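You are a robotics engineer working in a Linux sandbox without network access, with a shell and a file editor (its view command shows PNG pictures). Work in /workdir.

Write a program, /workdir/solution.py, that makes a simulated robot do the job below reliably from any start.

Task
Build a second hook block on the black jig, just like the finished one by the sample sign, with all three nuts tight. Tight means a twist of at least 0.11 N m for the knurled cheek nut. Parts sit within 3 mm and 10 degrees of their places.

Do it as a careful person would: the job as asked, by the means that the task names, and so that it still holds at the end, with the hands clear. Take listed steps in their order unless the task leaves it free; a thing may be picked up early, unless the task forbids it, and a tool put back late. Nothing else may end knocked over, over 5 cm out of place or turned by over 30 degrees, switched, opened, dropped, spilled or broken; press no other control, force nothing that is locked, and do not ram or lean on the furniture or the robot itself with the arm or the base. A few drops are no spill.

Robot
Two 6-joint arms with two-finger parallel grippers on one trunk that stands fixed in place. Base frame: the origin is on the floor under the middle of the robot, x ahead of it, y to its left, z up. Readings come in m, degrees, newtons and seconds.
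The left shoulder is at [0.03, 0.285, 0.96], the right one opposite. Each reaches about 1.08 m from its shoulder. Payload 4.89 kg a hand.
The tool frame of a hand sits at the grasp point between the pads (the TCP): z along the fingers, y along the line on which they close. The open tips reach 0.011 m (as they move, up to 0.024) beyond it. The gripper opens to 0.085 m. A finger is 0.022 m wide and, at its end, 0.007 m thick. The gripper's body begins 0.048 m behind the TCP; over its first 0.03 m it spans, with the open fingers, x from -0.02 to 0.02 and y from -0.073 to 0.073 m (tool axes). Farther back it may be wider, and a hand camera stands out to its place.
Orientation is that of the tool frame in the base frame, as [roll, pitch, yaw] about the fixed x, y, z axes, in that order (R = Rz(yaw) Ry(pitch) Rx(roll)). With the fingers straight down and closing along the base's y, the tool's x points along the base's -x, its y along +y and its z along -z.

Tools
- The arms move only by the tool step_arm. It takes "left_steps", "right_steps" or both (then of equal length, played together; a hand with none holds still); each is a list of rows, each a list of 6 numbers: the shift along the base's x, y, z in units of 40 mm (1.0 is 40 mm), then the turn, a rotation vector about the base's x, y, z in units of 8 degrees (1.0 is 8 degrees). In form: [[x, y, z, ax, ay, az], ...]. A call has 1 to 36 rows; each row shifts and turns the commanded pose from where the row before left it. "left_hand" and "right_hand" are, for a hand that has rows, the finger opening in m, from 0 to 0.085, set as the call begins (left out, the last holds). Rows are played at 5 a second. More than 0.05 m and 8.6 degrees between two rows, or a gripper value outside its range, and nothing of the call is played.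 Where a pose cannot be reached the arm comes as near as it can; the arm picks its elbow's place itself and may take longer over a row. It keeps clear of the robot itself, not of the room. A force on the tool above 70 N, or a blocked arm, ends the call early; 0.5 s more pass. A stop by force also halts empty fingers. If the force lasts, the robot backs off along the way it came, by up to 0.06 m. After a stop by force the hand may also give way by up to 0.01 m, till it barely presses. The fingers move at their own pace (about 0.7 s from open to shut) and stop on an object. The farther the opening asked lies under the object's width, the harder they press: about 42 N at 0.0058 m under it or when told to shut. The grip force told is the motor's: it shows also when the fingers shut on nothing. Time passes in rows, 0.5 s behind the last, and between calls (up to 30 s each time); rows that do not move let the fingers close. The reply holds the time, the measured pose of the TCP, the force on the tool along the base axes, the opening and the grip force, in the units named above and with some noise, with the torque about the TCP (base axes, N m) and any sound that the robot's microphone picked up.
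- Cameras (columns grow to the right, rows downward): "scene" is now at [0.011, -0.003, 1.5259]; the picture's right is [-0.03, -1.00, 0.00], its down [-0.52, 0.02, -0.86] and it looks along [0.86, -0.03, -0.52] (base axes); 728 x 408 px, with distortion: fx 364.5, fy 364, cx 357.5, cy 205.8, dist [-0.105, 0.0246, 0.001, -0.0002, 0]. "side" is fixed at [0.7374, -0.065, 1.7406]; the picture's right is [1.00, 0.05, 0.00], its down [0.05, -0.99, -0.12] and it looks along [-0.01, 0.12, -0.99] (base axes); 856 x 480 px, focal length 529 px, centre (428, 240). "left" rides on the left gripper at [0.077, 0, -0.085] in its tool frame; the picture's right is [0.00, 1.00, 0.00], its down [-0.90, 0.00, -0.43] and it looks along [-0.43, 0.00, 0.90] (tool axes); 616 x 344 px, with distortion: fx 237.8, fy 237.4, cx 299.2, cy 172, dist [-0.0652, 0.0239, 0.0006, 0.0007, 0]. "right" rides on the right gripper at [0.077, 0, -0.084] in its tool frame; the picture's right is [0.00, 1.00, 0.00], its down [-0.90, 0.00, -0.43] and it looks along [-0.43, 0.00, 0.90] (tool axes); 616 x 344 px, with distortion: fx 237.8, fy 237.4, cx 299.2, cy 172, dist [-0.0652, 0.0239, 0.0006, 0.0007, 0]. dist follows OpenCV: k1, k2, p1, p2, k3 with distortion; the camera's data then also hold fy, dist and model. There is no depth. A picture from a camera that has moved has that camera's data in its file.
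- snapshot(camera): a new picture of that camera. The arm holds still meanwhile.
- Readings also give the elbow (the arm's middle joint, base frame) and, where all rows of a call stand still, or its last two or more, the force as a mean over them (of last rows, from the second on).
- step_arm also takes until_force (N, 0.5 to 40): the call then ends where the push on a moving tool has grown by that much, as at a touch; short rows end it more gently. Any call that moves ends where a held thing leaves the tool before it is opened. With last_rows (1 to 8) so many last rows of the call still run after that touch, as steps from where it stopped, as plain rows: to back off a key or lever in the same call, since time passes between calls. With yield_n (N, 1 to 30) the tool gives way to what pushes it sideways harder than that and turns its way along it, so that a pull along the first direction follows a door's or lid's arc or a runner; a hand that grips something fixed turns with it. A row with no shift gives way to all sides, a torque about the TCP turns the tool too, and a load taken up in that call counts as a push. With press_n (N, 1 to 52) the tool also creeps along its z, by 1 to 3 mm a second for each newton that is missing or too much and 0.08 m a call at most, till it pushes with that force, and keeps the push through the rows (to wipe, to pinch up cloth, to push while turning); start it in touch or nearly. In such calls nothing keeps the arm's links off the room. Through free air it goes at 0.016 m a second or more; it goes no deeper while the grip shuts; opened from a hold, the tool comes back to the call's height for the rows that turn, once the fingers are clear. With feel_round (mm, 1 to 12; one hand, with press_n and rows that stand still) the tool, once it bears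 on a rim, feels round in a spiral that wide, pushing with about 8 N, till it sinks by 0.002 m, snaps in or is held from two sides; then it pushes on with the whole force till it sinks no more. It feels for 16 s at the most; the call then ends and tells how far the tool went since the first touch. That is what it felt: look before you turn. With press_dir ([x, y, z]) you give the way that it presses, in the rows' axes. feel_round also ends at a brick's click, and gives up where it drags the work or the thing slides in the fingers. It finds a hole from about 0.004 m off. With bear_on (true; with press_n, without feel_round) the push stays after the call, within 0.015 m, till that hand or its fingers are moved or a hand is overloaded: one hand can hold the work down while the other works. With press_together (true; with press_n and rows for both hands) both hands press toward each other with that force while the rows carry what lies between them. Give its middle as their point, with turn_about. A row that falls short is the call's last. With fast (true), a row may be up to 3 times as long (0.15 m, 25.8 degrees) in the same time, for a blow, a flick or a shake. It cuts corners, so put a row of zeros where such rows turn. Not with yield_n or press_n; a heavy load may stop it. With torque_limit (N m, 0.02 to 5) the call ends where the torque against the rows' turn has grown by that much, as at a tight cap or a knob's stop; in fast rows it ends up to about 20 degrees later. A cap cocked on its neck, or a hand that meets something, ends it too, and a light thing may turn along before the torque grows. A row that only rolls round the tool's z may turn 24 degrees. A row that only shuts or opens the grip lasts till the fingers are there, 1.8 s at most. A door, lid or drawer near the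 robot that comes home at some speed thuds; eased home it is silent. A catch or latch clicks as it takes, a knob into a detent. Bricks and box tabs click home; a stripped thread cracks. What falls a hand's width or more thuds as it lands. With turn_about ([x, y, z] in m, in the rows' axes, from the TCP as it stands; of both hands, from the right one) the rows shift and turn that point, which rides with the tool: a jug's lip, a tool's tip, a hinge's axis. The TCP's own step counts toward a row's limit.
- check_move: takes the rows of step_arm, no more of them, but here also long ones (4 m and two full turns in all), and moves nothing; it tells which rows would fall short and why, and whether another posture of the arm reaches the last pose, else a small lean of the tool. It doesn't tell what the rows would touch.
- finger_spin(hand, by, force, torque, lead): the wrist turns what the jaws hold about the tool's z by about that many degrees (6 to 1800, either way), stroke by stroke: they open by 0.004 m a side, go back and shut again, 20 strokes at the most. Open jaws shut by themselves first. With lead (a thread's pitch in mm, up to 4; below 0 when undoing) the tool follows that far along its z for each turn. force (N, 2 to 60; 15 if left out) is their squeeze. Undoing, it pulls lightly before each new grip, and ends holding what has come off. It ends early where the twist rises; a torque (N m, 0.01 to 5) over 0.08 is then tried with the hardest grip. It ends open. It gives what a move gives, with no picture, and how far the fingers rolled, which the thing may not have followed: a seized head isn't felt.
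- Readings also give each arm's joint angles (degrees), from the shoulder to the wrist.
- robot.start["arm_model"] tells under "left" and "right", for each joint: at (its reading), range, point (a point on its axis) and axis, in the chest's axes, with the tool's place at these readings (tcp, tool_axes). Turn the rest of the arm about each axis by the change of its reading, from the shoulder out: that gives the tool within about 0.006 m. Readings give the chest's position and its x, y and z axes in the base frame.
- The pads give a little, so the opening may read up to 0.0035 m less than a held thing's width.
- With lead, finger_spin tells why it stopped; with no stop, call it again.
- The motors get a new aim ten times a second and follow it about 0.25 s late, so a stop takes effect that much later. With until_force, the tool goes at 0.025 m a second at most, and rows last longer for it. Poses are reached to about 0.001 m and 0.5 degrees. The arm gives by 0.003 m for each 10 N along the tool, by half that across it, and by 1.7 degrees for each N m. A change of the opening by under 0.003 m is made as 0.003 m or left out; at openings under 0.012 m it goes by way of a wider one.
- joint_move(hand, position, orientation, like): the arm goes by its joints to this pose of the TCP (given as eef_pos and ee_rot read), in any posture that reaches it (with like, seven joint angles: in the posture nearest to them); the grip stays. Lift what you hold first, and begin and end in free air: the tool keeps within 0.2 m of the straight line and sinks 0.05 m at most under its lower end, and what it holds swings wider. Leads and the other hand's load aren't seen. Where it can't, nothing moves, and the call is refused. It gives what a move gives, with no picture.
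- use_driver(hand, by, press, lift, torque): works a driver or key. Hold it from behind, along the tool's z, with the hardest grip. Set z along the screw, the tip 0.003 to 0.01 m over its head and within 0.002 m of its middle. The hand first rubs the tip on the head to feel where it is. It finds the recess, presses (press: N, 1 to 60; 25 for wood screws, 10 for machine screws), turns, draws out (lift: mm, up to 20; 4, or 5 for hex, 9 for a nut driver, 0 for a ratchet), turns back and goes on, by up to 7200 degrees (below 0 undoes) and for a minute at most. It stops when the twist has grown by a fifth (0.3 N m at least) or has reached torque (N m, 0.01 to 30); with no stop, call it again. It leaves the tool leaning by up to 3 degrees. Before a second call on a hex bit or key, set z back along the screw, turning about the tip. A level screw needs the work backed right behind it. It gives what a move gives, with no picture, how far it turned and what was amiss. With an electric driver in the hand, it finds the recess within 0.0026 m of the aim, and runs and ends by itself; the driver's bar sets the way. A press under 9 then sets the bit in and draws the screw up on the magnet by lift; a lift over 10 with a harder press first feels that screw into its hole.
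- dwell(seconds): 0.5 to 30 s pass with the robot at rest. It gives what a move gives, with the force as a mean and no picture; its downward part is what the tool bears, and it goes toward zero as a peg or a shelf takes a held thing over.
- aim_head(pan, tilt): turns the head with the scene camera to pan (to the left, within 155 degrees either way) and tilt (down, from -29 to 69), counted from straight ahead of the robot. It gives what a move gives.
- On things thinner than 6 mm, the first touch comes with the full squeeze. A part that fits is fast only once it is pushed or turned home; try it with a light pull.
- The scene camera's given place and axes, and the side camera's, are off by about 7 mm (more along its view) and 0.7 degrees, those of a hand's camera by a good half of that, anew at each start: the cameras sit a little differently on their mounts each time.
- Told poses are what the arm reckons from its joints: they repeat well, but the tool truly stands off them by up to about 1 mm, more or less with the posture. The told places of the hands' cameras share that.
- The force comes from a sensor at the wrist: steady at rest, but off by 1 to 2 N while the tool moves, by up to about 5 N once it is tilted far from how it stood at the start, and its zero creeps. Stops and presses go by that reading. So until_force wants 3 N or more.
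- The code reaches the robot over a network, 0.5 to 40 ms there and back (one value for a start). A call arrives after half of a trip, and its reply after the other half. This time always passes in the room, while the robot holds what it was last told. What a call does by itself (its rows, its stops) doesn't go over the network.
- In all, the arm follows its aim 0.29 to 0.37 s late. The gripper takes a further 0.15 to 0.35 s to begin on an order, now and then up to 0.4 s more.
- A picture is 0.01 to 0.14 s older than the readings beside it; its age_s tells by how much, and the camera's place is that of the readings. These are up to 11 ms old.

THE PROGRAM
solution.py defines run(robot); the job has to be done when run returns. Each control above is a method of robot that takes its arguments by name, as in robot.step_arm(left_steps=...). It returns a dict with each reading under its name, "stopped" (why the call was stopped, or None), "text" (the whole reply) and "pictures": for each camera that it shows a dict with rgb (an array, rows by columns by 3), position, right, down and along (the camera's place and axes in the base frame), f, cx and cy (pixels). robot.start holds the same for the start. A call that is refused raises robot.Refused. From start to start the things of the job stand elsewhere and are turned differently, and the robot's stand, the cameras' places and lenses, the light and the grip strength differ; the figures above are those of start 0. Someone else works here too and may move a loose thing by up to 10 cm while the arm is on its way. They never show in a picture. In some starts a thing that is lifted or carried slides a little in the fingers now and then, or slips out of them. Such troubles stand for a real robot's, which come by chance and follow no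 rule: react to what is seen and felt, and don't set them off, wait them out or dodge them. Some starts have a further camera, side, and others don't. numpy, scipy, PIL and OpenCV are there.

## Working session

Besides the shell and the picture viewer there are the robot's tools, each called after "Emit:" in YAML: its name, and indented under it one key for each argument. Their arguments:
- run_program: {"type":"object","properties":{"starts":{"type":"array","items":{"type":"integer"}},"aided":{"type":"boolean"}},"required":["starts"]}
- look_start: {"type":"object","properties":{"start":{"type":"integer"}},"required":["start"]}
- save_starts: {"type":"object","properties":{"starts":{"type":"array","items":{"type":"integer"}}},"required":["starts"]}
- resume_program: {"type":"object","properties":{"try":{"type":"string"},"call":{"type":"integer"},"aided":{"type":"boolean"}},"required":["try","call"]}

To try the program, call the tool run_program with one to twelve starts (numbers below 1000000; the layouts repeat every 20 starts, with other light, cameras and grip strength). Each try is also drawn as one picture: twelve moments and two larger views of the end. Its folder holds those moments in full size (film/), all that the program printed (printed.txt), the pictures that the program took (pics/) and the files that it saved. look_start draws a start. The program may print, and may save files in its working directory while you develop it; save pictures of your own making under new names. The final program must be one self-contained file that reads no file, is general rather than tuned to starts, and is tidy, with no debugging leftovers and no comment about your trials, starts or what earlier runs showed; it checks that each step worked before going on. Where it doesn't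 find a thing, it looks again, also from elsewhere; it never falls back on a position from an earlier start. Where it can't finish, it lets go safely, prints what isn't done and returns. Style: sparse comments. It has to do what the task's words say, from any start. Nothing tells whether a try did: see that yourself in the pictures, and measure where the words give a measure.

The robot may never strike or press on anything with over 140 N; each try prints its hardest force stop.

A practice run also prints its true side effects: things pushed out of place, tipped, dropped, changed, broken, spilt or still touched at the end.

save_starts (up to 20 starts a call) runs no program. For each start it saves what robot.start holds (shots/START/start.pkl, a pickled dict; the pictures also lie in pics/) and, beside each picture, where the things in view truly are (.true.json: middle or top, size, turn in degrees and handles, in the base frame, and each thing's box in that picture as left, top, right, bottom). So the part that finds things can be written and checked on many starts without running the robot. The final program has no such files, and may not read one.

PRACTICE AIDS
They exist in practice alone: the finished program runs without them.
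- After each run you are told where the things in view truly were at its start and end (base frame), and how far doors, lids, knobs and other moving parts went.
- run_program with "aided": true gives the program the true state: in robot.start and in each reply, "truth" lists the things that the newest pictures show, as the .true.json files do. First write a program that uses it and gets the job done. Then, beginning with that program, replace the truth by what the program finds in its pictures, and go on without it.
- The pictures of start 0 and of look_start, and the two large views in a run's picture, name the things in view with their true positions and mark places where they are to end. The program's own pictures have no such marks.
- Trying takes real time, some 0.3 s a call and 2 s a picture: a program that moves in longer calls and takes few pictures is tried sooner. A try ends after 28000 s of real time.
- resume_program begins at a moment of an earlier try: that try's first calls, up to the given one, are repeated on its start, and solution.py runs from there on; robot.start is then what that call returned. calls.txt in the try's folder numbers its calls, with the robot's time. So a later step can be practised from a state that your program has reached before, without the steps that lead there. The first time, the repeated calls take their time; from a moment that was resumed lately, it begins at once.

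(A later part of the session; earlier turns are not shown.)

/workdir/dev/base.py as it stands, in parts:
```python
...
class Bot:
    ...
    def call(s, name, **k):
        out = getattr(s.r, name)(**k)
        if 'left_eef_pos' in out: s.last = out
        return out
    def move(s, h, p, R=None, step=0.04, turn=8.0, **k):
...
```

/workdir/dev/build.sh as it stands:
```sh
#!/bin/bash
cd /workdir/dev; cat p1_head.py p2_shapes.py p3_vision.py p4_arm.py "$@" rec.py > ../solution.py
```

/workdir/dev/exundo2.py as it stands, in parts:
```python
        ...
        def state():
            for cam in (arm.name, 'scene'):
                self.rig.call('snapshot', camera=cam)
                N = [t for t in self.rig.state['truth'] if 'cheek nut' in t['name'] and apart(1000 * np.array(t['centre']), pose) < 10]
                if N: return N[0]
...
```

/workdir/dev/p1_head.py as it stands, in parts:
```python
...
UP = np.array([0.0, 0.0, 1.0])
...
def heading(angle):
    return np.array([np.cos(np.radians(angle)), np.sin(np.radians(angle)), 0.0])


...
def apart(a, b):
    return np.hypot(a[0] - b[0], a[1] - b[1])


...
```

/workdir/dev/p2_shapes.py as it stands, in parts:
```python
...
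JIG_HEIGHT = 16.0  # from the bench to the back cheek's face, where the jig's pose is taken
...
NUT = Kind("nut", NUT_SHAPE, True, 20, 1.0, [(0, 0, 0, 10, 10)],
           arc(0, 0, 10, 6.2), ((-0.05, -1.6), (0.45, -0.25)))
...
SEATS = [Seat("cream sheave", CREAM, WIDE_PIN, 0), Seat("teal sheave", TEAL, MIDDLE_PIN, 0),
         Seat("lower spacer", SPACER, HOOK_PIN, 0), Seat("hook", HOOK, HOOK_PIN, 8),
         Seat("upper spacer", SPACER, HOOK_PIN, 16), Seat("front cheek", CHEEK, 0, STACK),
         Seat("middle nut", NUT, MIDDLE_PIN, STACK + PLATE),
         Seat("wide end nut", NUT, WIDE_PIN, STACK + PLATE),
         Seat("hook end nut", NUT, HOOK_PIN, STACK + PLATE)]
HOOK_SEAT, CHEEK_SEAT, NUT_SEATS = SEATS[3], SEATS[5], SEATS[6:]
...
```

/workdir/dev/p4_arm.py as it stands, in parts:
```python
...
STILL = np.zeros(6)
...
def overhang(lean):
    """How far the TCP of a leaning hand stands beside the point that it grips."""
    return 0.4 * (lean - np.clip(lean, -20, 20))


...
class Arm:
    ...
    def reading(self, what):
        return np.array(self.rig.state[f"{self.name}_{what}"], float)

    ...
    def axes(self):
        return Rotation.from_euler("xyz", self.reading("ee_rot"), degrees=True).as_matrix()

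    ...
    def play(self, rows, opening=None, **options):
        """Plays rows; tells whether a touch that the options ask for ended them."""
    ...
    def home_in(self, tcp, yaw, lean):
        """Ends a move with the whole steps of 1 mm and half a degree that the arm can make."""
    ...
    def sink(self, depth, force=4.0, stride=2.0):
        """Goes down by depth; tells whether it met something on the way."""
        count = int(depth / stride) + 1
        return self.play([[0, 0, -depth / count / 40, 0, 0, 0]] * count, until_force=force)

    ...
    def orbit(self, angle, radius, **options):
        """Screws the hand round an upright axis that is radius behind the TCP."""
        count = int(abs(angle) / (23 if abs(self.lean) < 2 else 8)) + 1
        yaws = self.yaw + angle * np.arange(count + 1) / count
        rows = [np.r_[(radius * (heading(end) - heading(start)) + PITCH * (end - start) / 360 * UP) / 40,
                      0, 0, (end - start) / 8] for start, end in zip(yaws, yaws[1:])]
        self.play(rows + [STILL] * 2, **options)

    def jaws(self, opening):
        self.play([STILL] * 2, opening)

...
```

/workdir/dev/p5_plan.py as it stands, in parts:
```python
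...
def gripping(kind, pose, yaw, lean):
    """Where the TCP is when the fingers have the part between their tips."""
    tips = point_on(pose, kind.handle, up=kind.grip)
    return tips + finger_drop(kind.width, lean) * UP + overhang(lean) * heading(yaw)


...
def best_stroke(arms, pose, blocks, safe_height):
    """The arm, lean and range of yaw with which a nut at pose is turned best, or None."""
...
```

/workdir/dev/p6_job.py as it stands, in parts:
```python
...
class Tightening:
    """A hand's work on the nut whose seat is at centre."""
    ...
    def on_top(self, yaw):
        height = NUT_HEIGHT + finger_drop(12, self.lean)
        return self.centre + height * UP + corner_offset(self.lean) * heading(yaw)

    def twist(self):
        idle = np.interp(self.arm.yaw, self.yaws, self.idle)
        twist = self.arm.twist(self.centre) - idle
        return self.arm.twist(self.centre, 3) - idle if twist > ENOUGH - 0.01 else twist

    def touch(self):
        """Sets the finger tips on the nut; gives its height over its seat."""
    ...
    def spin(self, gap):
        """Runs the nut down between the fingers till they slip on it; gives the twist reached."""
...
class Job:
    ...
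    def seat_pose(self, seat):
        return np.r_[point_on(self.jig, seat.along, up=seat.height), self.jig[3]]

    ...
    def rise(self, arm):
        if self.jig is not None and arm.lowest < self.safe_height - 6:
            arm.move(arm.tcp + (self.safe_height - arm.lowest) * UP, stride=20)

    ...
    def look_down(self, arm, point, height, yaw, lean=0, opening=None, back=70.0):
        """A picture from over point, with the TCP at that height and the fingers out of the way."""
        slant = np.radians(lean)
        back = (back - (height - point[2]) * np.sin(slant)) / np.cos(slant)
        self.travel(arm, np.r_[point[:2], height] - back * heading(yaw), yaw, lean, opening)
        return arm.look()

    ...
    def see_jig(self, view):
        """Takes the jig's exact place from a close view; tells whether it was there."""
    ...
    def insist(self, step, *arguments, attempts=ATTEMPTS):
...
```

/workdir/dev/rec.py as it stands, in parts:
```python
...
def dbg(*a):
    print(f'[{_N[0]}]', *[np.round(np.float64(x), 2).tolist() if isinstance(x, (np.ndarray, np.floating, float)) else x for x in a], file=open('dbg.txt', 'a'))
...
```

Emit:
run_program:
  starts: [207,217,111]
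  aided: true

```text
start 207: the program ran to its end; ended at 1502 s after 766 calls; force stops 0; side effects: none; picture: runs/043_start207/film.png
truly, at the start (base frame, m): small cream sheave middle [0.87, 0.385, 0.772], turned 70.0 degrees; large teal sheave middle [0.847, 0.224, 0.772], turned 28.0 degrees; hook spacer middle [0.883, 0.325, 0.764], turned -146.0 degrees; red hook middle [0.734, 0.299, 0.764], turned 140.0 degrees; hook spacer middle [0.828, 0.308, 0.764], turned -156.0 degrees; front cheek middle [0.638, 0.234, 0.77], turned -131.0 degrees; knurled cheek nut middle [0.638, 0.152, 0.765], turned -165.0 degrees; knurled cheek nut middle [0.589, 0.078, 0.765], turned -81.0 degrees; knurled cheek nut middle [0.408, -0.031, 0.765], turned 170.0 degrees; finished hook block middle [0.528, -0.045, 0.779], turned -135.0 degrees; sample sign middle [0.58, -0.092, 0.773], turned -135.0 degrees; broken mainspring middle [0.674, -0.077, 0.764], turned -135.0 degrees; cheek rest middle [0.635, 0.231, 0.764], turned -131.0 degrees; kitchen scale tare button middle [0.561, -0.194, 0.779], slid to -0.0 (shut 0.0, open 0.002); pinned back cheek middle [0.717, 0.109, 0.793], turned -135.0 degrees; zero button middle [0.782, -0.067, 0.783], slid to -0.0 (shut 0.0, open 0.003)
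truly, at the end (base frame, m): small cream sheave middle [0.735, 0.135, 0.789], turned 75.0 degrees; large teal sheave middle [0.706, 0.1, 0.79], turned 49.0 degrees; hook spacer middle [0.671, 0.058, 0.784], turned -141.0 degrees; red hook middle [0.761, 0.355, 0.764], turned 152.0 degrees; hook spacer middle [0.828, 0.308, 0.764], turned -156.0 degrees; front cheek middle [0.638, 0.234, 0.77], turned -131.0 degrees; knurled cheek nut middle [0.638, 0.152, 0.765], turned -165.0 degrees; knurled cheek nut middle [0.589, 0.078, 0.765], turned -81.0 degrees; knurled cheek nut middle [0.408, -0.031, 0.765], turned 170.0 degrees; kitchen scale tare button middle [0.561, -0.194, 0.779], slid to -0.0 (shut 0.0, open 0.002); cheek rest middle [0.635, 0.231, 0.764], turned -131.0 degrees; kitchen scale middle [0.661, -0.216, 0.769], turned -135.0 degrees; sample sign middle [0.58, -0.092, 0.773], turned -135.0 degrees; finished hook block middle [0.528, -0.045, 0.779], turned -135.0 degrees
truly, parts that move: kitchen scale tare button slides from 0 (shut) to 2 (open) mm: -0 at the start, -0 to -0 on the way, -0 at the end; zero button slides from 0 (shut) to 3 (open) mm: -0 at the start, -0 to -0 on the way, -0 at the end; tachometer spindle turns from 0 (shut) to 360 (open) degrees: -0 at the start, -0 to -0 on the way, -0 at the end; tachometer pointer turns from 0 (shut) to 270 (open) degrees: 0 at the start, 0 to 0 on the way, 0 at the end; smooth black clockwork motor winding square turns from 0 (shut) to -360 (open) degrees: 0 at the start, 0 to 0 on the way, 0 at the end; electric motor reversing lever turns from 0 (shut) to 28 (open) degrees: 0 at the start, 0 to 0 on the way, 0 at the end; smooth black motor brake lever turns from 0 (shut) to -22 (open) degrees: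 0 at the start, 0 to 0 on the way, 0 at the end
Trying again: the hook does not go onto its pin
Trying again: the hook does not go onto its pin
Trying again: the hook does not go onto its pin
Trying again: the hook does not go onto its pin
Trying again: the hook has been moved
Trying again: the hook does not go onto its pin
Trying again: the hook has slid in the fingers
Trying again: the hook does not go onto its pin
Trying again: the jig is not where it was seen
Not finished: the jig is not where it was seen; hook not fitted; upper spacer not fitted; front cheek not fitted; middle nut not fitted; wide end nut not fitted; hook end nut not fitted
cpu 241.1

start 217: the program ran to its end; ended at 1295 s after 736 calls; force stops 0; side effects: none; picture: runs/043_start217/film.png
truly, at the start (base frame, m): small cream sheave middle [0.569, 0.021, 0.772], turned -21.0 degrees; large teal sheave middle [0.895, 0.315, 0.772], turned 110.0 degrees; hook spacer middle [0.713, 0.33, 0.764], turned 163.0 degrees; red hook middle [0.743, 0.216, 0.764], turned -98.0 degrees; hook spacer middle [0.765, 0.151, 0.764], turned -122.0 degrees; front cheek middle [0.6, 0.19, 0.77], turned -129.0 degrees; knurled cheek nut middle [0.53, 0.101, 0.765], turned -154.0 degrees; knurled cheek nut middle [0.504, 0.061, 0.765], turned -141.0 degrees; knurled cheek nut middle [0.428, 0.029, 0.765], turned -82.0 degrees; kitchen scale tare button middle [0.526, -0.229, 0.779], slid to -0.0 (shut 0.0, open 0.002); sample sign middle [0.544, -0.127, 0.773], turned -135.0 degrees; finished hook block middle [0.492, -0.081, 0.779], turned -135.0 degrees; broken mainspring middle [0.639, -0.113, 0.764], turned -135.0 degrees; kitchen scale middle [0.626, -0.251, 0.769], turned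 -135.0 degrees; zero button middle [0.746, -0.103, 0.783], slid to -0.0 (shut 0.0, open 0.003); hand tachometer middle [0.763, -0.092, 0.772], turned 33.0 degrees
truly, at the end (base frame, m): small cream sheave middle [0.716, 0.108, 0.788], turned -22.0 degrees; large teal sheave middle [0.683, 0.076, 0.788], turned 109.0 degrees; hook spacer middle [0.645, 0.038, 0.78], turned 160.0 degrees; red hook middle [0.63, 0.024, 0.788], turned -137.0 degrees; hook spacer middle [0.645, 0.038, 0.796], turned -92.0 degrees; front cheek middle [0.682, 0.074, 0.801], turned -136.0 degrees; knurled cheek nut middle [0.53, 0.101, 0.765], turned -154.0 degrees; knurled cheek nut middle [0.645, 0.038, 0.807], turned 175.0 degrees; knurled cheek nut middle [0.684, 0.076, 0.808], turned -82.0 degrees; kitchen scale tare button middle [0.526, -0.229, 0.779], slid to -0.0 (shut 0.0, open 0.002); kitchen scale middle [0.626, -0.251, 0.769], turned -135.0 degrees; cheek rest middle [0.597, 0.187, 0.764], turned -129.0 degrees; sample sign middle [0.544, -0.127, 0.773], turned -135.0 degrees; finished hook block middle [0.492, -0.081, 0.779], turned -135.0 degrees; broken mainspring middle [0.639, -0.113, 0.764], turned -135.0 degrees
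truly, parts that move: kitchen scale tare button slides from 0 (shut) to 2 (open) mm: -0 at the start, -0 to -0 on the way, -0 at the end; zero button slides from 0 (shut) to 3 (open) mm: -0 at the start, -0 to -0 on the way, -0 at the end; tachometer spindle turns from 0 (shut) to 360 (open) degrees: -0 at the start, -0 to -0 on the way, -0 at the end; tachometer pointer turns from 0 (shut) to 270 (open) degrees: 0 at the start, 0 to 0 on the way, 0 at the end; smooth black clockwork motor winding square turns from 0 (shut) to -360 (open) degrees: 0 at the start, 0 to 0 on the way, 0 at the end; electric motor reversing lever turns from 0 (shut) to 28 (open) degrees: 0 at the start, 0 to 0 on the way, 0 at the end
The hook block is built: 
cpu 52.0

start 111: the program ran to its end; ended at 1346 s after 738 calls; force stops 0; side effects: none; picture: runs/043_start111/film.png
truly, at the start (base frame, m): small cream sheave middle [0.636, 0.174, 0.772], turned 120.0 degrees; large teal sheave middle [0.781, 0.098, 0.772], turned 2.0 degrees; hook spacer middle [0.601, 0.04, 0.764], turned 40.0 degrees; red hook middle [0.746, 0.253, 0.764], turned -15.0 degrees; hook spacer middle [0.895, 0.229, 0.764], turned 80.0 degrees; front cheek middle [0.688, 0.135, 0.77], turned -130.0 degrees; knurled cheek nut middle [0.571, 0.076, 0.765], turned 142.0 degrees; knurled cheek nut middle [0.492, -0.009, 0.765], turned 48.0 degrees; knurled cheek nut middle [0.529, 0.097, 0.765], turned 137.0 degrees; finished hook block middle [0.492, -0.151, 0.779], turned -135.0 degrees; sample sign middle [0.544, -0.198, 0.773], turned -135.0 degrees; kitchen scale tare button middle [0.526, -0.3, 0.779], slid to -0.0 (shut 0.0, open 0.002); broken mainspring middle [0.639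, -0.183, 0.764], turned -135.0 degrees; kitchen scale middle [0.626, -0.322, 0.769], turned -135.0 degrees; zero button middle [0.746, -0.174, 0.783], slid to -0.0 (shut 0.0, open 0.003); pinned back cheek middle [0.682, 0.003, 0.793], turned -135.0 degrees
truly, at the end (base frame, m): small cream sheave middle [0.717, 0.037, 0.788], turned 120.0 degrees; large teal sheave middle [0.684, 0.005, 0.788], turned 31.0 degrees; hook spacer middle [0.645, -0.033, 0.78], turned 41.0 degrees; red hook middle [0.63, -0.048, 0.788], turned -135.0 degrees; hook spacer middle [0.645, -0.033, 0.796], turned 128.0 degrees; front cheek middle [0.682, 0.004, 0.801], turned -136.0 degrees; knurled cheek nut middle [0.684, 0.005, 0.807], turned 23.0 degrees; knurled cheek nut middle [0.645, -0.033, 0.807], turned -78.0 degrees; knurled cheek nut middle [0.529, 0.097, 0.765], turned 137.0 degrees; kitchen scale tare button middle [0.526, -0.3, 0.779], slid to -0.0 (shut 0.0, open 0.002); kitchen scale middle [0.626, -0.322, 0.769], turned -135.0 degrees; sample sign middle [0.544, -0.198, 0.773], turned -135.0 degrees; finished hook block middle [0.492, -0.151, 0.779], turned -135.0 degrees; broken mainspring middle [0.639, -0.183, 0.764], turned -135.0 degrees; cheek rest middle [0.686, 0.132, 0.764], turned -130.0 degrees; zero button middle [0.746, -0.174, 0.783], slid to -0.0 (shut 0.0, open 0.003)
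truly, parts that move: kitchen scale tare button slides from 0 (shut) to 2 (open) mm: -0 at the start, -0 to -0 on the way, -0 at the end; zero button slides from 0 (shut) to 3 (open) mm: -0 at the start, -0 to -0 on the way, -0 at the end; tachometer spindle turns from 0 (shut) to 360 (open) degrees: -0 at the start, -0 to -0 on the way, -0 at the end; tachometer pointer turns from 0 (shut) to 270 (open) degrees: 0 at the start, 0 to 0 on the way, 0 at the end; smooth black clockwork motor winding square turns from 0 (shut) to -360 (open) degrees: 0 at the start, 0 to 0 on the way, 0 at the end; electric motor reversing lever turns from 0 (shut) to 28 (open) degrees: 0 at the start, 0 to 0 on the way, 0 at the end
The hook block is built: 
cpu 52.8
```

```bash
cd /workdir && cp dev/old/final_a.py solution.py; for d in runs/043*; do echo == $d; grep PROBE $d/dbg.txt | sed 's/PROBE//' | cut -c1-170; done
```

```text
== runs/043_start111
[70]  shoulders 25:16.0 52:37.3 -2:37.4 -48:37.2 red764/0 fro770/0
[87]  on rest 52:10.9 25:11.0 -2:11.1 -48:10.9 red764/0 fro770/0
[237]  placed 73:42.4 52:42.4 25:42.3 -2:42.4 -25:42.4 -48:42.4 -69:42.2 red787/2 fro801/2
[302]    turned 1700 true 260 
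[319]  hook 73:42.3 25:42.5 -25:42.3 52:53.0 red788/1 fro801/2
[336]    turned 1820 true 20 1 2 0 3 1 0 3 1 0 3 (fz1)
[353]  hook 73:42.4 25:42.4 -25:42.2 52:53.0 red788/2 fro801/1
[372]    turned 1940 true 119 2 1 2 3 1 3 2 6 10 10 (fz0)
[389]  hook 73:42.0 25:42.4 -25:42.3 52:52.5 red788/2 fro801/0
[416]    turned 2060 true 124 7 10 11 12 5 11 13 11 7 11 (fz1)
[433]  hook 73:42.2 25:42.2 -25:42.5 52:52.4 red788/2 fro801/0
[459]    turned 2180 true 124 8 9 8 15 6 10 11 11 5 10 (fz0)
[476]  hook 73:42.3 25:42.7 -25:42.5 52:52.4 red788/2 fro801/0
[502]    turned 2300 true 125 9 12 10 16 7 11 10 12 8 11 (fz1)
[519]  hook 73:42.3 25:42.6 -25:42.4 52:52.5 red788/2 fro801/0
[600]    turned 2060 true 259 
[617]  midd 73:42.2 25:42.4 -25:42.4 -2:52.9 red788/2 fro801/0
[634]    turned 2180 true 19 3 2 3 3 1 3 3 4 3 4 (fz0)
[651]  midd 73:42.2 25:42.4 -25:42.2 -2:52.5 red788/2 fro801/0
[674]    turned 2300 true 116 6 4 3 4 4 3 2 10 12 12 (fz0)
[691]  midd 73:42.5 25:42.4 -25:42.4 -2:52.2 red788/2 fro801/0
[720]    turned 2420 true 119 1 9 15 10 10 8 14 9 10 11 (fz0)
[737]  midd 73:42.3 25:42.5 -25:42.3 -2:52.3 red788/2 fro801/0
== runs/043_start207
[71]  shoulders 25:16.0 52:36.7 -2:39.5 -48:37.9 red764/0 fro770/0
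[88]  on rest 52:11.0 25:11.3 -2:11.1 -48:10.9 red764/0 fro770/0
== runs/043_start217
[69]  shoulders 25:15.9 52:37.7 -2:37.3 -48:37.9 red764/0 fro770/0
[86]  on rest 52:10.8 25:11.0 -2:10.9 -48:10.8 red764/0 fro770/0
[238]  placed 73:42.4 52:42.3 25:42.2 -2:42.4 -25:42.4 -48:42.1 -69:42.3 red787/2 fro801/3
[308]    turned 1700 true 259 
[325]  hook 73:42.5 25:42.4 -25:42.6 52:52.8 red787/2 fro801/0
[342]    turned 1820 true 19 -0 1 -2 2 -1 1 2 3 1 1 (fz0)
[359]  hook 73:42.3 25:42.2 -25:42.0 52:52.5 red788/1 fro801/0
[377]    turned 1940 true 139 3 2 -0 2 -0 3 -0 3 3 3 (fz-0)
[394]  hook 73:42.1 25:42.1 -25:42.0 52:52.5 red788/1 fro801/0
[411]    turned 2060 true 259 3 -1 -0 -0 -1 -1 0 0 2 2 (fz-0)
[428]  hook 73:42.0 25:42.0 -25:42.1 52:52.1 red788/1 fro801/0
[446]    turned 2180 true 19 1 1 2 3 4 3 4 7 7 9 (fz-1)
[463]  hook 73:41.7 25:41.9 -25:42.0 52:51.9 red788/0 fro801/0
[485]    turned 2300 true 44 11 10 7 9 11 11 7 9 11 11 (fz-0)
[502]  hook 73:41.7 25:42.0 -25:41.9 52:51.7 red788/0 fro801/0
[581]    turned 2060 true 260 
[598]  midd 73:41.5 25:41.8 -25:42.2 -2:52.6 red788/0 fro801/0
[620]    turned 2180 true 0 -0 -0 -0 0 0 -1 10 14 17 9 (fz-0)
[637]  midd 73:41.5 25:41.9 -25:41.9 -2:52.6 red788/0 fro801/0
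[668]    turned 2300 true 0 18 10 16 14 17 6 13 11 17 9 (fz-1)
[685]  midd 73:41.7 25:41.7 -25:42.0 -2:52.6 red788/0 fro801/0
[718]    turned 2420 true 0 17 13 15 13 20 11 15 12 18 8 (fz-1)
[735]  midd 73:41.9 25:42.0 -25:42.0 -2:52.7 red788/0 fro801/0
```

```bash
cd /workdir/dev && cat > exbear.py <<'E'
SPIN = True
SEATS[6:] = [SEATS[8], SEATS[7], SEATS[6]]
NUT_SEATS[:] = SEATS[6:]
def _note(self, label):
    arm = self.arm
    for cam in (arm.name, 'scene'):
        arm.rig.call('snapshot', camera=cam); T = arm.rig.state['truth']
        N = [t for t in T if 'cheek nut' in t['name'] and apart(1000 * np.array(t['centre']), self.centre) < 10]
        if N: break
    if not N: return '?'
    y0 = _Y0.setdefault(self.name, N[0]['yaw'])
    d = f"{(y0 - N[0]['yaw'] + 30) % 360 - 30:.0f}"
    if label: dbg('X', self.name[:4], label, 'd', d, ''.join(str(t.get('tilt')) for t in sorted(T, key=lambda t: t['name']) if t['name'] in ('front cheek', 'red hook')))
    return d
_Y0 = {}
def _take(self, yaw, shut=12):
    arm = self.arm
    tcp = gripping(NUT, np.r_[self.centre, 0], yaw, self.lean) + 1.2 * UP
    arm.move(tcp + 20 * UP, yaw, self.lean, opening=28); arm.move(tcp, yaw, self.lean, stride=4, until_force=5)
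    arm.home_in(tcp, yaw, self.lean)
def _turn(self, angle, limit):
    arm, radius = self.arm, overhang(self.lean)
    count = int(abs(angle) / 3) + 1
    yaws = arm.yaw + angle * np.arange(count + 1) / count
    rows = [list(map(float, np.r_[radius * (heading(b) - heading(a)) / 40, 0, 0, (b - a) / 8])) for a, b in zip(yaws, yaws[1:])]
    r = arm.rig.call('step_arm', **{f'{arm.name}_steps': rows}, torque_limit=limit)
    if r['stopped'] and not _Y0.get('said'): _Y0['said'] = 1; dbg('X text', r['stopped'])
    return bool(r['stopped'])
def _ladder(self, way, limits, label, angle=18):
    arm = self.arm; out = []
    _take(self, self.first if way < 0 else self.last)
    for limit in limits:
        arm.jaws(12); g = arm.reading('grip_force'); hit = _turn(self, way * angle, limit); t = self.twist()
        if limit == limits[-1] and way < 0 and not _Y0.get('shut'):
            _Y0['shut'] = 1; arm.jaws(0); arm.play([STILL] * 3); dbg('X shut', float(g), float(arm.reading('grip_force')))
        arm.jaws(28); out.append(f"{100 * limit:.0f}{'+' if hit else '-'}{100 * t:.0f}" + (f'@{_note(self, 0)}' if way > 0 else ''))
    arm.move(arm.tcp + 20 * UP); _note(self, label + ' ' + ' '.join(out))
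def _bear(self, force):
    arm = self.arm; out = []
    for _ in range(2):
        _take(self, self.first); arm.sink(5, 3, 1); low = arm.lowest - self.centre[2]
        arm.jaws(12)
        with suppress(Slipped):
            for k in range(3):
                way = arm.axes[:, 2] - UP
                arm.orbit(-min(30, arm.yaw - self.last), overhang(self.lean), press_n=force, press_dir=(way / np.linalg.norm(way)).tolist())
                f = arm.reading('wrist_force'); out.append(f'{100 * self.twist():.0f}({np.hypot(*f[:2]):.0f},{f[2]:.0f})')
        arm.play([np.r_[UP * 3 / 40, 0, 0, 0]] * 5 + [STILL] * 2, 28); arm.move(np.r_[arm.tcp[:2], self.on_top(self.first)[2] + 10])
        out.append(f'[{low:.1f} d{_note(self, 0)}]')
    _note(self, 'bear ' + ' '.join(out))
def _work(self, seat):
    blocks = [b for b in self.blocks() if apart(b, self.seat_pose(seat)) > 1 or b[5] > 12]
    stroke = best_stroke(self.rig.arms, self.seat_pose(seat), blocks, self.safe_height)
    arm, lean, first, last = stroke
    self.jig[2] = arm.bench + JIG_HEIGHT
    self.see_jig(self.look_down(arm, self.seat_pose(seat), self.jig[2] + 75, (first + last) / 2, lean, 12, 55))
    work = Tightening(stroke, self.seat_pose(seat)[:3]); work.name = seat.name
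    return work
def _build(self):
    self.insist(self.prepare)
    for arm in self.rig.arms: self.insist(self.feel_bench, arm)
    for seat in SEATS[:6]: self.insist(self.complete, seat)
    for seat in NUT_SEATS:
        self.insist(self.install, seat)
        w = _work(self, seat); gap = w.touch(); _note(w, f'{w.arm.name} lean {w.lean} gap {gap:.1f}')
        if seat is NUT_SEATS[0]: _ladder(w, -1, (0.03, 0.05, 0.08, 0.11), 'free')
        _note(w, f'spin {w.spin(gap):.2f}')
        _ladder(w, -1, (0.11, 0.14, 0.18), 'on')
        _bear(w, 40); self.rise(w.arm)
    for seat in NUT_SEATS:
        w = _work(self, seat); _ladder(w, -1, (0.11, 0.14, 0.18), 'again'); _bear(w, 40); self.rise(w.arm)
    for seat in NUT_SEATS[::-1]:
        w = _work(self, seat); _note(w, f'gap {w.touch():.1f}'); _ladder(w, 1, (0.08, 0.11, 0.14, 0.18, 0.24), 'UNDO', 12); self.rise(w.arm)
Job.build = _build
E
./build.sh p5_plan.py p6_job.py exbear.py; python -c "
import sys; sys.path.insert(0,'/workdir'); import solution"
```

```text
(no output)
```

Emit:
run_program:
  starts: [111,236,207,121]
  aided: true

```text
start 111: the program ran to its end; ended at 1897 s after 1153 calls; force stops 0; side effects: none; picture: runs/044_start111/film.png
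truly, at the start (base frame, m): small cream sheave middle [0.636, 0.174, 0.772], turned 120.0 degrees; large teal sheave middle [0.781, 0.098, 0.772], turned 2.0 degrees; hook spacer middle [0.601, 0.04, 0.764], turned 40.0 degrees; red hook middle [0.746, 0.253, 0.764], turned -15.0 degrees; hook spacer middle [0.895, 0.229, 0.764], turned 80.0 degrees; front cheek middle [0.688, 0.135, 0.77], turned -130.0 degrees; knurled cheek nut middle [0.571, 0.076, 0.765], turned 142.0 degrees; knurled cheek nut middle [0.492, -0.009, 0.765], turned 48.0 degrees; knurled cheek nut middle [0.529, 0.097, 0.765], turned 137.0 degrees; finished hook block middle [0.492, -0.151, 0.779], turned -135.0 degrees; sample sign middle [0.544, -0.198, 0.773], turned -135.0 degrees; kitchen scale tare button middle [0.526, -0.3, 0.779], slid to -0.0 (shut 0.0, open 0.002); broken mainspring middle [0.639, -0.183, 0.764], turned -135.0 degrees; kitchen scale middle [0.626, -0.322, 0.769], turned -135.0 degrees; zero button middle [0.746, -0.174, 0.783], slid to -0.0 (shut 0.0, open 0.003); pinned back cheek middle [0.682, 0.003, 0.793], turned -135.0 degrees
truly, at the end (base frame, m): small cream sheave middle [0.716, 0.038, 0.788], turned 121.0 degrees; large teal sheave middle [0.684, 0.005, 0.788], turned 33.0 degrees; hook spacer middle [0.646, -0.034, 0.78], turned 42.0 degrees; red hook middle [0.632, -0.049, 0.788], turned -133.0 degrees; hook spacer middle [0.647, -0.034, 0.796], turned 125.0 degrees; front cheek middle [0.683, 0.003, 0.801], turned -134.0 degrees; knurled cheek nut middle [0.716, 0.038, 0.808], turned 171.0 degrees; knurled cheek nut middle [0.646, -0.034, 0.807], turned -152.0 degrees; knurled cheek nut middle [0.684, 0.005, 0.808], turned 160.0 degrees;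 kitchen scale tare button middle [0.526, -0.3, 0.779], slid to -0.0 (shut 0.0, open 0.002); kitchen scale middle [0.626, -0.322, 0.769], turned -135.0 degrees; sample sign middle [0.544, -0.198, 0.773], turned -135.0 degrees; finished hook block middle [0.492, -0.151, 0.779], turned -135.0 degrees; broken mainspring middle [0.639, -0.183, 0.764], turned -135.0 degrees; cheek rest middle [0.686, 0.132, 0.764], turned -130.0 degrees; zero button middle [0.746, -0.174, 0.783], slid to -0.0 (shut 0.0, open 0.003)
truly, parts that move: kitchen scale tare button slides from 0 (shut) to 2 (open) mm: -0 at the start, -0 to -0 on the way, -0 at the end; zero button slides from 0 (shut) to 3 (open) mm: -0 at the start, -0 to -0 on the way, -0 at the end; tachometer spindle turns from 0 (shut) to 360 (open) degrees: -0 at the start, -0 to -0 on the way, -0 at the end; tachometer pointer turns from 0 (shut) to 270 (open) degrees: 0 at the start, 0 to 0 on the way, 0 at the end; smooth black clockwork motor winding square turns from 0 (shut) to -360 (open) degrees: 0 at the start, 0 to 0 on the way, 0 at the end; electric motor reversing lever turns from 0 (shut) to 28 (open) degrees: 0 at the start, 0 to 0 on the way, 0 at the end
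The hook block is built: 
cpu 58.2

start 236: the program ran to its end; ended at 1045 s after 612 calls; force stops 0; side effects: none; picture: runs/044_start236/film.png
truly, at the start (base frame, m): small cream sheave middle [0.88, 0.007, 0.772], turned 48.0 degrees; large teal sheave middle [0.95, 0.09, 0.772], turned -82.0 degrees; hook spacer middle [0.626, -0.043, 0.764], turned -3.0 degrees; red hook middle [0.828, 0.188, 0.764], turned 51.0 degrees; hook spacer middle [0.832, 0.1, 0.764], turned 176.0 degrees; front cheek middle [0.69, 0.03, 0.77], turned -119.0 degrees; knurled cheek nut middle [0.612, -0.1, 0.765], turned 54.0 degrees; knurled cheek nut middle [0.579, -0.07, 0.765], turned -146.0 degrees; knurled cheek nut middle [0.523, -0.132, 0.765], turned -35.0 degrees; cheek rest middle [0.688, 0.026, 0.764], turned -119.0 degrees; kitchen scale tare button middle [0.597, -0.37, 0.779], slid to -0.0 (shut 0.0, open 0.002); sample sign middle [0.615, -0.269, 0.773], turned -135.0 degrees; kitchen scale middle [0.697, -0.392, 0.769], turned -135.0 degrees; finished hook block middle [0.563, -0.222, 0.779], turned -135.0 degrees; broken mainspring middle [0.709, -0.254, 0.764], turned -135.0 degrees; pinned back cheek middle [0.752, -0.068, 0.793], turned -135.0 degrees
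truly, at the end (base frame, m): small cream sheave middle [0.787, -0.034, 0.788], turned 48.0 degrees; large teal sheave middle [0.754, -0.066, 0.788], turned -53.0 degrees; hook spacer middle [0.716, -0.104, 0.78], turned -1.0 degrees; red hook middle [0.701, -0.119, 0.788], turned -134.0 degrees; hook spacer middle [0.716, -0.103, 0.796], turned -140.0 degrees; front cheek middle [0.753, -0.067, 0.801], turned -136.0 degrees; knurled cheek nut middle [0.612, -0.1, 0.765], turned 54.0 degrees; knurled cheek nut middle [0.787, -0.034, 0.808], turned -147.0 degrees; knurled cheek nut middle [0.716, -0.103, 0.807], turned -161.0 degrees; kitchen scale tare button middle [0.597, -0.37, 0.779], slid to -0.0 (shut 0.0, open 0.002); finished hook block middle [0.563, -0.222, 0.779], turned -135.0 degrees; sample sign middle [0.615, -0.269, 0.773], turned -135.0 degrees; kitchen scale middle [0.697, -0.392, 0.769], turned -135.0 degrees; broken mainspring middle [0.709, -0.254, 0.764], turned -135.0 degrees
truly, parts that move: kitchen scale tare button slides from 0 (shut) to 2 (open) mm: -0 at the start, -0 to -0 on the way, -0 at the end; zero button slides from 0 (shut) to 3 (open) mm: -0 at the start, -0 to -0 on the way, -0 at the end; tachometer spindle turns from 0 (shut) to 360 (open) degrees: -0 at the start, -0 to -0 on the way, -0 at the end; tachometer pointer turns from 0 (shut) to 270 (open) degrees: 0 at the start, 0 to 0 on the way, 0 at the end; smooth black clockwork motor winding square turns from 0 (shut) to -360 (open) degrees: 0 at the start, 0 to 0 on the way, 0 at the end
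Trying again: the cream sheave is not where it was seen
Not finished: the arm fell short; middle nut not fitted; hook end nut not tight; wide end nut not tight
cpu 67.7

start 207: the program ran to its end; ended at 670 s after 362 calls; force stops 0; side effects: none; picture: runs/044_start207/film.png
truly, at the start (base frame, m): small cream sheave middle [0.87, 0.385, 0.772], turned 70.0 degrees; large teal sheave middle [0.847, 0.224, 0.772], turned 28.0 degrees; hook spacer middle [0.883, 0.325, 0.764], turned -146.0 degrees; red hook middle [0.734, 0.299, 0.764], turned 140.0 degrees; hook spacer middle [0.828, 0.308, 0.764], turned -156.0 degrees; front cheek middle [0.638, 0.234, 0.77], turned -131.0 degrees; knurled cheek nut middle [0.638, 0.152, 0.765], turned -165.0 degrees; knurled cheek nut middle [0.589, 0.078, 0.765], turned -81.0 degrees; knurled cheek nut middle [0.408, -0.031, 0.765], turned 170.0 degrees; finished hook block middle [0.528, -0.045, 0.779], turned -135.0 degrees; sample sign middle [0.58, -0.092, 0.773], turned -135.0 degrees; broken mainspring middle [0.674, -0.077, 0.764], turned -135.0 degrees; cheek rest middle [0.635, 0.231, 0.764], turned -131.0 degrees; kitchen scale tare button middle [0.561, -0.194, 0.779], slid to -0.0 (shut 0.0, open 0.002); pinned back cheek middle [0.717, 0.109, 0.793], turned -135.0 degrees; zero button middle [0.782, -0.067, 0.783], slid to -0.0 (shut 0.0, open 0.003)
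truly, at the end (base frame, m): small cream sheave middle [0.752, 0.143, 0.788], turned 74.0 degrees; large teal sheave middle [0.72, 0.11, 0.788], turned 28.0 degrees; hook spacer middle [0.682, 0.072, 0.78], turned -146.0 degrees; red hook middle [0.667, 0.056, 0.788], turned -134.0 degrees; hook spacer middle [0.681, 0.072, 0.796], turned -123.0 degrees; front cheek middle [0.719, 0.108, 0.801], turned -135.0 degrees; knurled cheek nut middle [0.638, 0.152, 0.765], turned -165.0 degrees; knurled cheek nut middle [0.682, 0.072, 0.807], turned 1.0 degrees; knurled cheek nut middle [0.408, -0.031, 0.765], turned 170.0 degrees; kitchen scale tare button middle [0.561, -0.194, 0.779], slid to -0.0 (shut 0.0, open 0.002); cheek rest middle [0.635, 0.231, 0.764], turned -131.0 degrees; kitchen scale middle [0.661, -0.216, 0.769], turned -135.0 degrees; sample sign middle [0.58, -0.092, 0.773], turned -135.0 degrees; finished hook block middle [0.528, -0.045, 0.779], turned -135.0 degrees
truly, parts that move: kitchen scale tare button slides from 0 (shut) to 2 (open) mm: -0 at the start, -0 to -0 on the way, -0 at the end; zero button slides from 0 (shut) to 3 (open) mm: -0 at the start, -0 to -0 on the way, -0 at the end; tachometer spindle turns from 0 (shut) to 360 (open) degrees: -0 at the start, -0 to -0 on the way, -0 at the end; tachometer pointer turns from 0 (shut) to 270 (open) degrees: 0 at the start, 0 to 0 on the way, 0 at the end; smooth black clockwork motor winding square turns from 0 (shut) to -360 (open) degrees: 0 at the start, 0 to 0 on the way, 0 at the end; electric motor reversing lever turns from 0 (shut) to 28 (open) degrees: 0 at the start, 0 to 0 on the way, 0 at the end; smooth black motor brake lever turns from 0 (shut) to -22 (open) degrees: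 0 at the start, 0 to 0 on the way, 0 at the end
Not finished: a part slipped from the fingers; wide end nut not fitted; middle nut not fitted; hook end nut not tight
cpu 44.7

start 121: the program ran to its end; ended at 870 s after 453 calls; force stops 0; side effects: none; picture: runs/044_start121/film.png
truly, at the start (base frame, m): small cream sheave middle [0.802, 0.266, 0.772], turned 156.0 degrees; large teal sheave middle [0.942, 0.249, 0.772], turned -145.0 degrees; hook spacer middle [0.764, 0.067, 0.764], turned 101.0 degrees; red hook middle [0.768, 0.201, 0.764], turned 91.0 degrees; hook spacer middle [0.882, 0.147, 0.764], turned -32.0 degrees; front cheek middle [0.848, 0.024, 0.77], turned -82.0 degrees; knurled cheek nut middle [0.778, -0.071, 0.765], turned -93.0 degrees; knurled cheek nut middle [0.864, -0.112, 0.765], turned 128.0 degrees; knurled cheek nut middle [0.816, -0.309, 0.765], turned -43.0 degrees; finished hook block middle [0.905, -0.259, 0.779], turned -90.0 degrees
truly, at the end (base frame, m): small cream sheave middle [0.929, 0.033, 0.788], turned 121.0 degrees; large teal sheave middle [0.93, -0.014, 0.788], turned -173.0 degrees; hook spacer middle [0.931, -0.067, 0.78], turned 85.0 degrees; red hook middle [0.931, -0.089, 0.788], turned -90.0 degrees; hook spacer middle [0.931, -0.068, 0.796], turned -63.0 degrees; front cheek middle [0.93, -0.015, 0.801], turned -90.0 degrees; knurled cheek nut middle [0.931, -0.067, 0.807], turned 48.0 degrees; knurled cheek nut middle [0.864, -0.112, 0.765], turned 128.0 degrees; knurled cheek nut middle [0.816, -0.309, 0.765], turned -43.0 degrees
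truly, parts that move: zero button slides from 0 (shut) to 3 (open) mm: -0 at the start, -0 to -0 on the way, -0 at the end; tachometer spindle turns from 0 (shut) to 360 (open) degrees: -0 at the start, -0 to -0 on the way, -0 at the end; tachometer pointer turns from 0 (shut) to 270 (open) degrees: 0 at the start, 0 to 0 on the way, 0 at the end; kitchen scale tare button slides from 0 (shut) to 2 (open) mm: -0 at the start, -0 to -0 on the way, -0 at the end; outer terminal nut turns from 0 (shut) to 360 (open) degrees: -0 at the start, -0 to -0 on the way, -0 at the end; smooth black clockwork motor winding square turns from 0 (shut) to -360 (open) degrees: 0 at the start, 0 to 0 on the way, 0 at the end
Trying again: the cream sheave has slid in the fingers
Not finished: the arm fell short; wide end nut not fitted; middle nut not fitted; hook end nut not tight
cpu 65.3
```

```bash
cd /workdir && cp dev/old/final_a.py solution.py; for d in runs/044*; do echo == $d; grep '\] X' $d/dbg.txt | sed 's/ X / /' | cut -c1-170; done
```

```text
== runs/044_start111
[210] hook left lean 0 gap 4.5 d 0 03
[225] shut 21.4 31.7
[228] hook free 3-1 5-1 8-1 11-1 d 71 13
[349] hook spin 0.10 d 30 00
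[355] text stopped in row 3 (left hand): the torque grew by the amount asked; the commanded pose is now the measured one
[366] hook on 11+-13 14+-0 18-9 d 31 00
[400] hook bear 21(9,39) 19(7,38) 19(10,39) [-0.4 d106] 23(7,38) 25(10,39) 23(13,42) [-0.6 d169] d 169 00
[443] wide left lean 0 gap 5.4 d 0 00
[557] wide spin 0.20 d 1 00
[570] wide on 11+-11 14+-5 18+-5 d 0 00
[601] wide bear 12(7,37) 34(10,39) 28(16,41) [0.1 d1] 11(8,37) 29(13,39) 29(14,40) [0.4 d1] d 1 00
[645] midd left lean 0 gap 5.1 d 0 00
[771] midd spin 0.15 d 0 00
[784] midd on 11+-2 14+-5 18+-3 d -1 00
[818] midd bear 18(8,39) 29(10,39) 37(11,40) [-0.1 d-1] 16(9,39) 31(10,40) 31(12,39) [0.1 d-1] d -1 00
[850] hook again 11+-10 14+-11 18-12 d 169 00
[883] hook bear 22(11,39) 21(9,39) 18(12,39) [-0.8 d193] 21(12,38) 20(10,41) 17(9,39) [-0.6 d202] d 202 00
[915] wide again 11+-11 14+-5 18+-4 d 1 00
[949] wide bear 14(9,39) 34(14,41) 31(16,41) [-0.0 d1] 13(8,37) 32(12,40) 28(16,40) [0.4 d1] d 1 00
[979] midd again 11+-6 14+-6 18+-5 d 0 00
[1013] midd bear 17(12,39) 30(10,41) 29(8,40) [0.2 d-1] 16(7,39) 29(10,40) 26(17,39) [0.1 d-1] d -1 00
[1034] midd gap 0.7 d -1 00
[1059] midd UNDO 8+6@-1 11+9@-1 14--13@-2 18--12@-13 24--7@-24 d -24 00
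[1080] wide gap 0.6 d -1 00
[1105] wide UNDO 8+10@-1 11+9@-3 14+11@-6 18--8@-18 24--1@-29 d -29 00
[1127] hook gap -0.2 d 200 00
[1152] hook UNDO 8+5@201 11+5@201 14+6@201 18+4@201 24--10@200 d 200 00
== runs/044_start121
[255] hook right lean 15 gap 4.3 d 0 03
[261] text stopped in row 3 (right hand): the torque grew by the amount asked; the commanded pose is now the measured one
[272] shut 35.5 35.7
[275] hook free 3+-1 5-1 8-2 11-2 d 59 03
[424] hook spin 0.19 d 131 02
[437] hook on 11+-6 14+-13 18+-10 d 131 02
== runs/044_start207
[213] hook left lean 0 gap 4.6 d 0 03
[228] shut 38.3 38.9
[231] hook free 3-2 5-5 8-4 11-2 d 72 03
[315] hook spin 0.18 d 126 02
[321] text stopped in row 2 (left hand): the torque grew by the amount asked; the commanded pose is now the measured one
[330] hook on 11+-4 14+-17 18+-17 d 128 02
== runs/044_start236
[240] hook right lean 0 gap 4.6 d 0 12
[256] shut 19.0 18.4
[259] hook free 3-2 5-3 8-2 11-3 d 72 12
[380] hook spin 0.10 d 29 00
[385] text stopped in row 4 (right hand): the torque grew by the amount asked; the commanded pose is now the measured one
[396] hook on 11+-4 14-9 18-7 d 30 00
[429] hook bear 23(10,38) 22(10,41) 25(12,39) [-0.7 d93] 24(9,38) 20(7,40) 24(9,41) [-0.6 d126] d 126 00
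[469] wide left lean 0 gap 5.5 d 0 00
[581] wide spin 0.15 d 1 00
[595] wide on 11+-5 14-10 18-8 d 1 00
```

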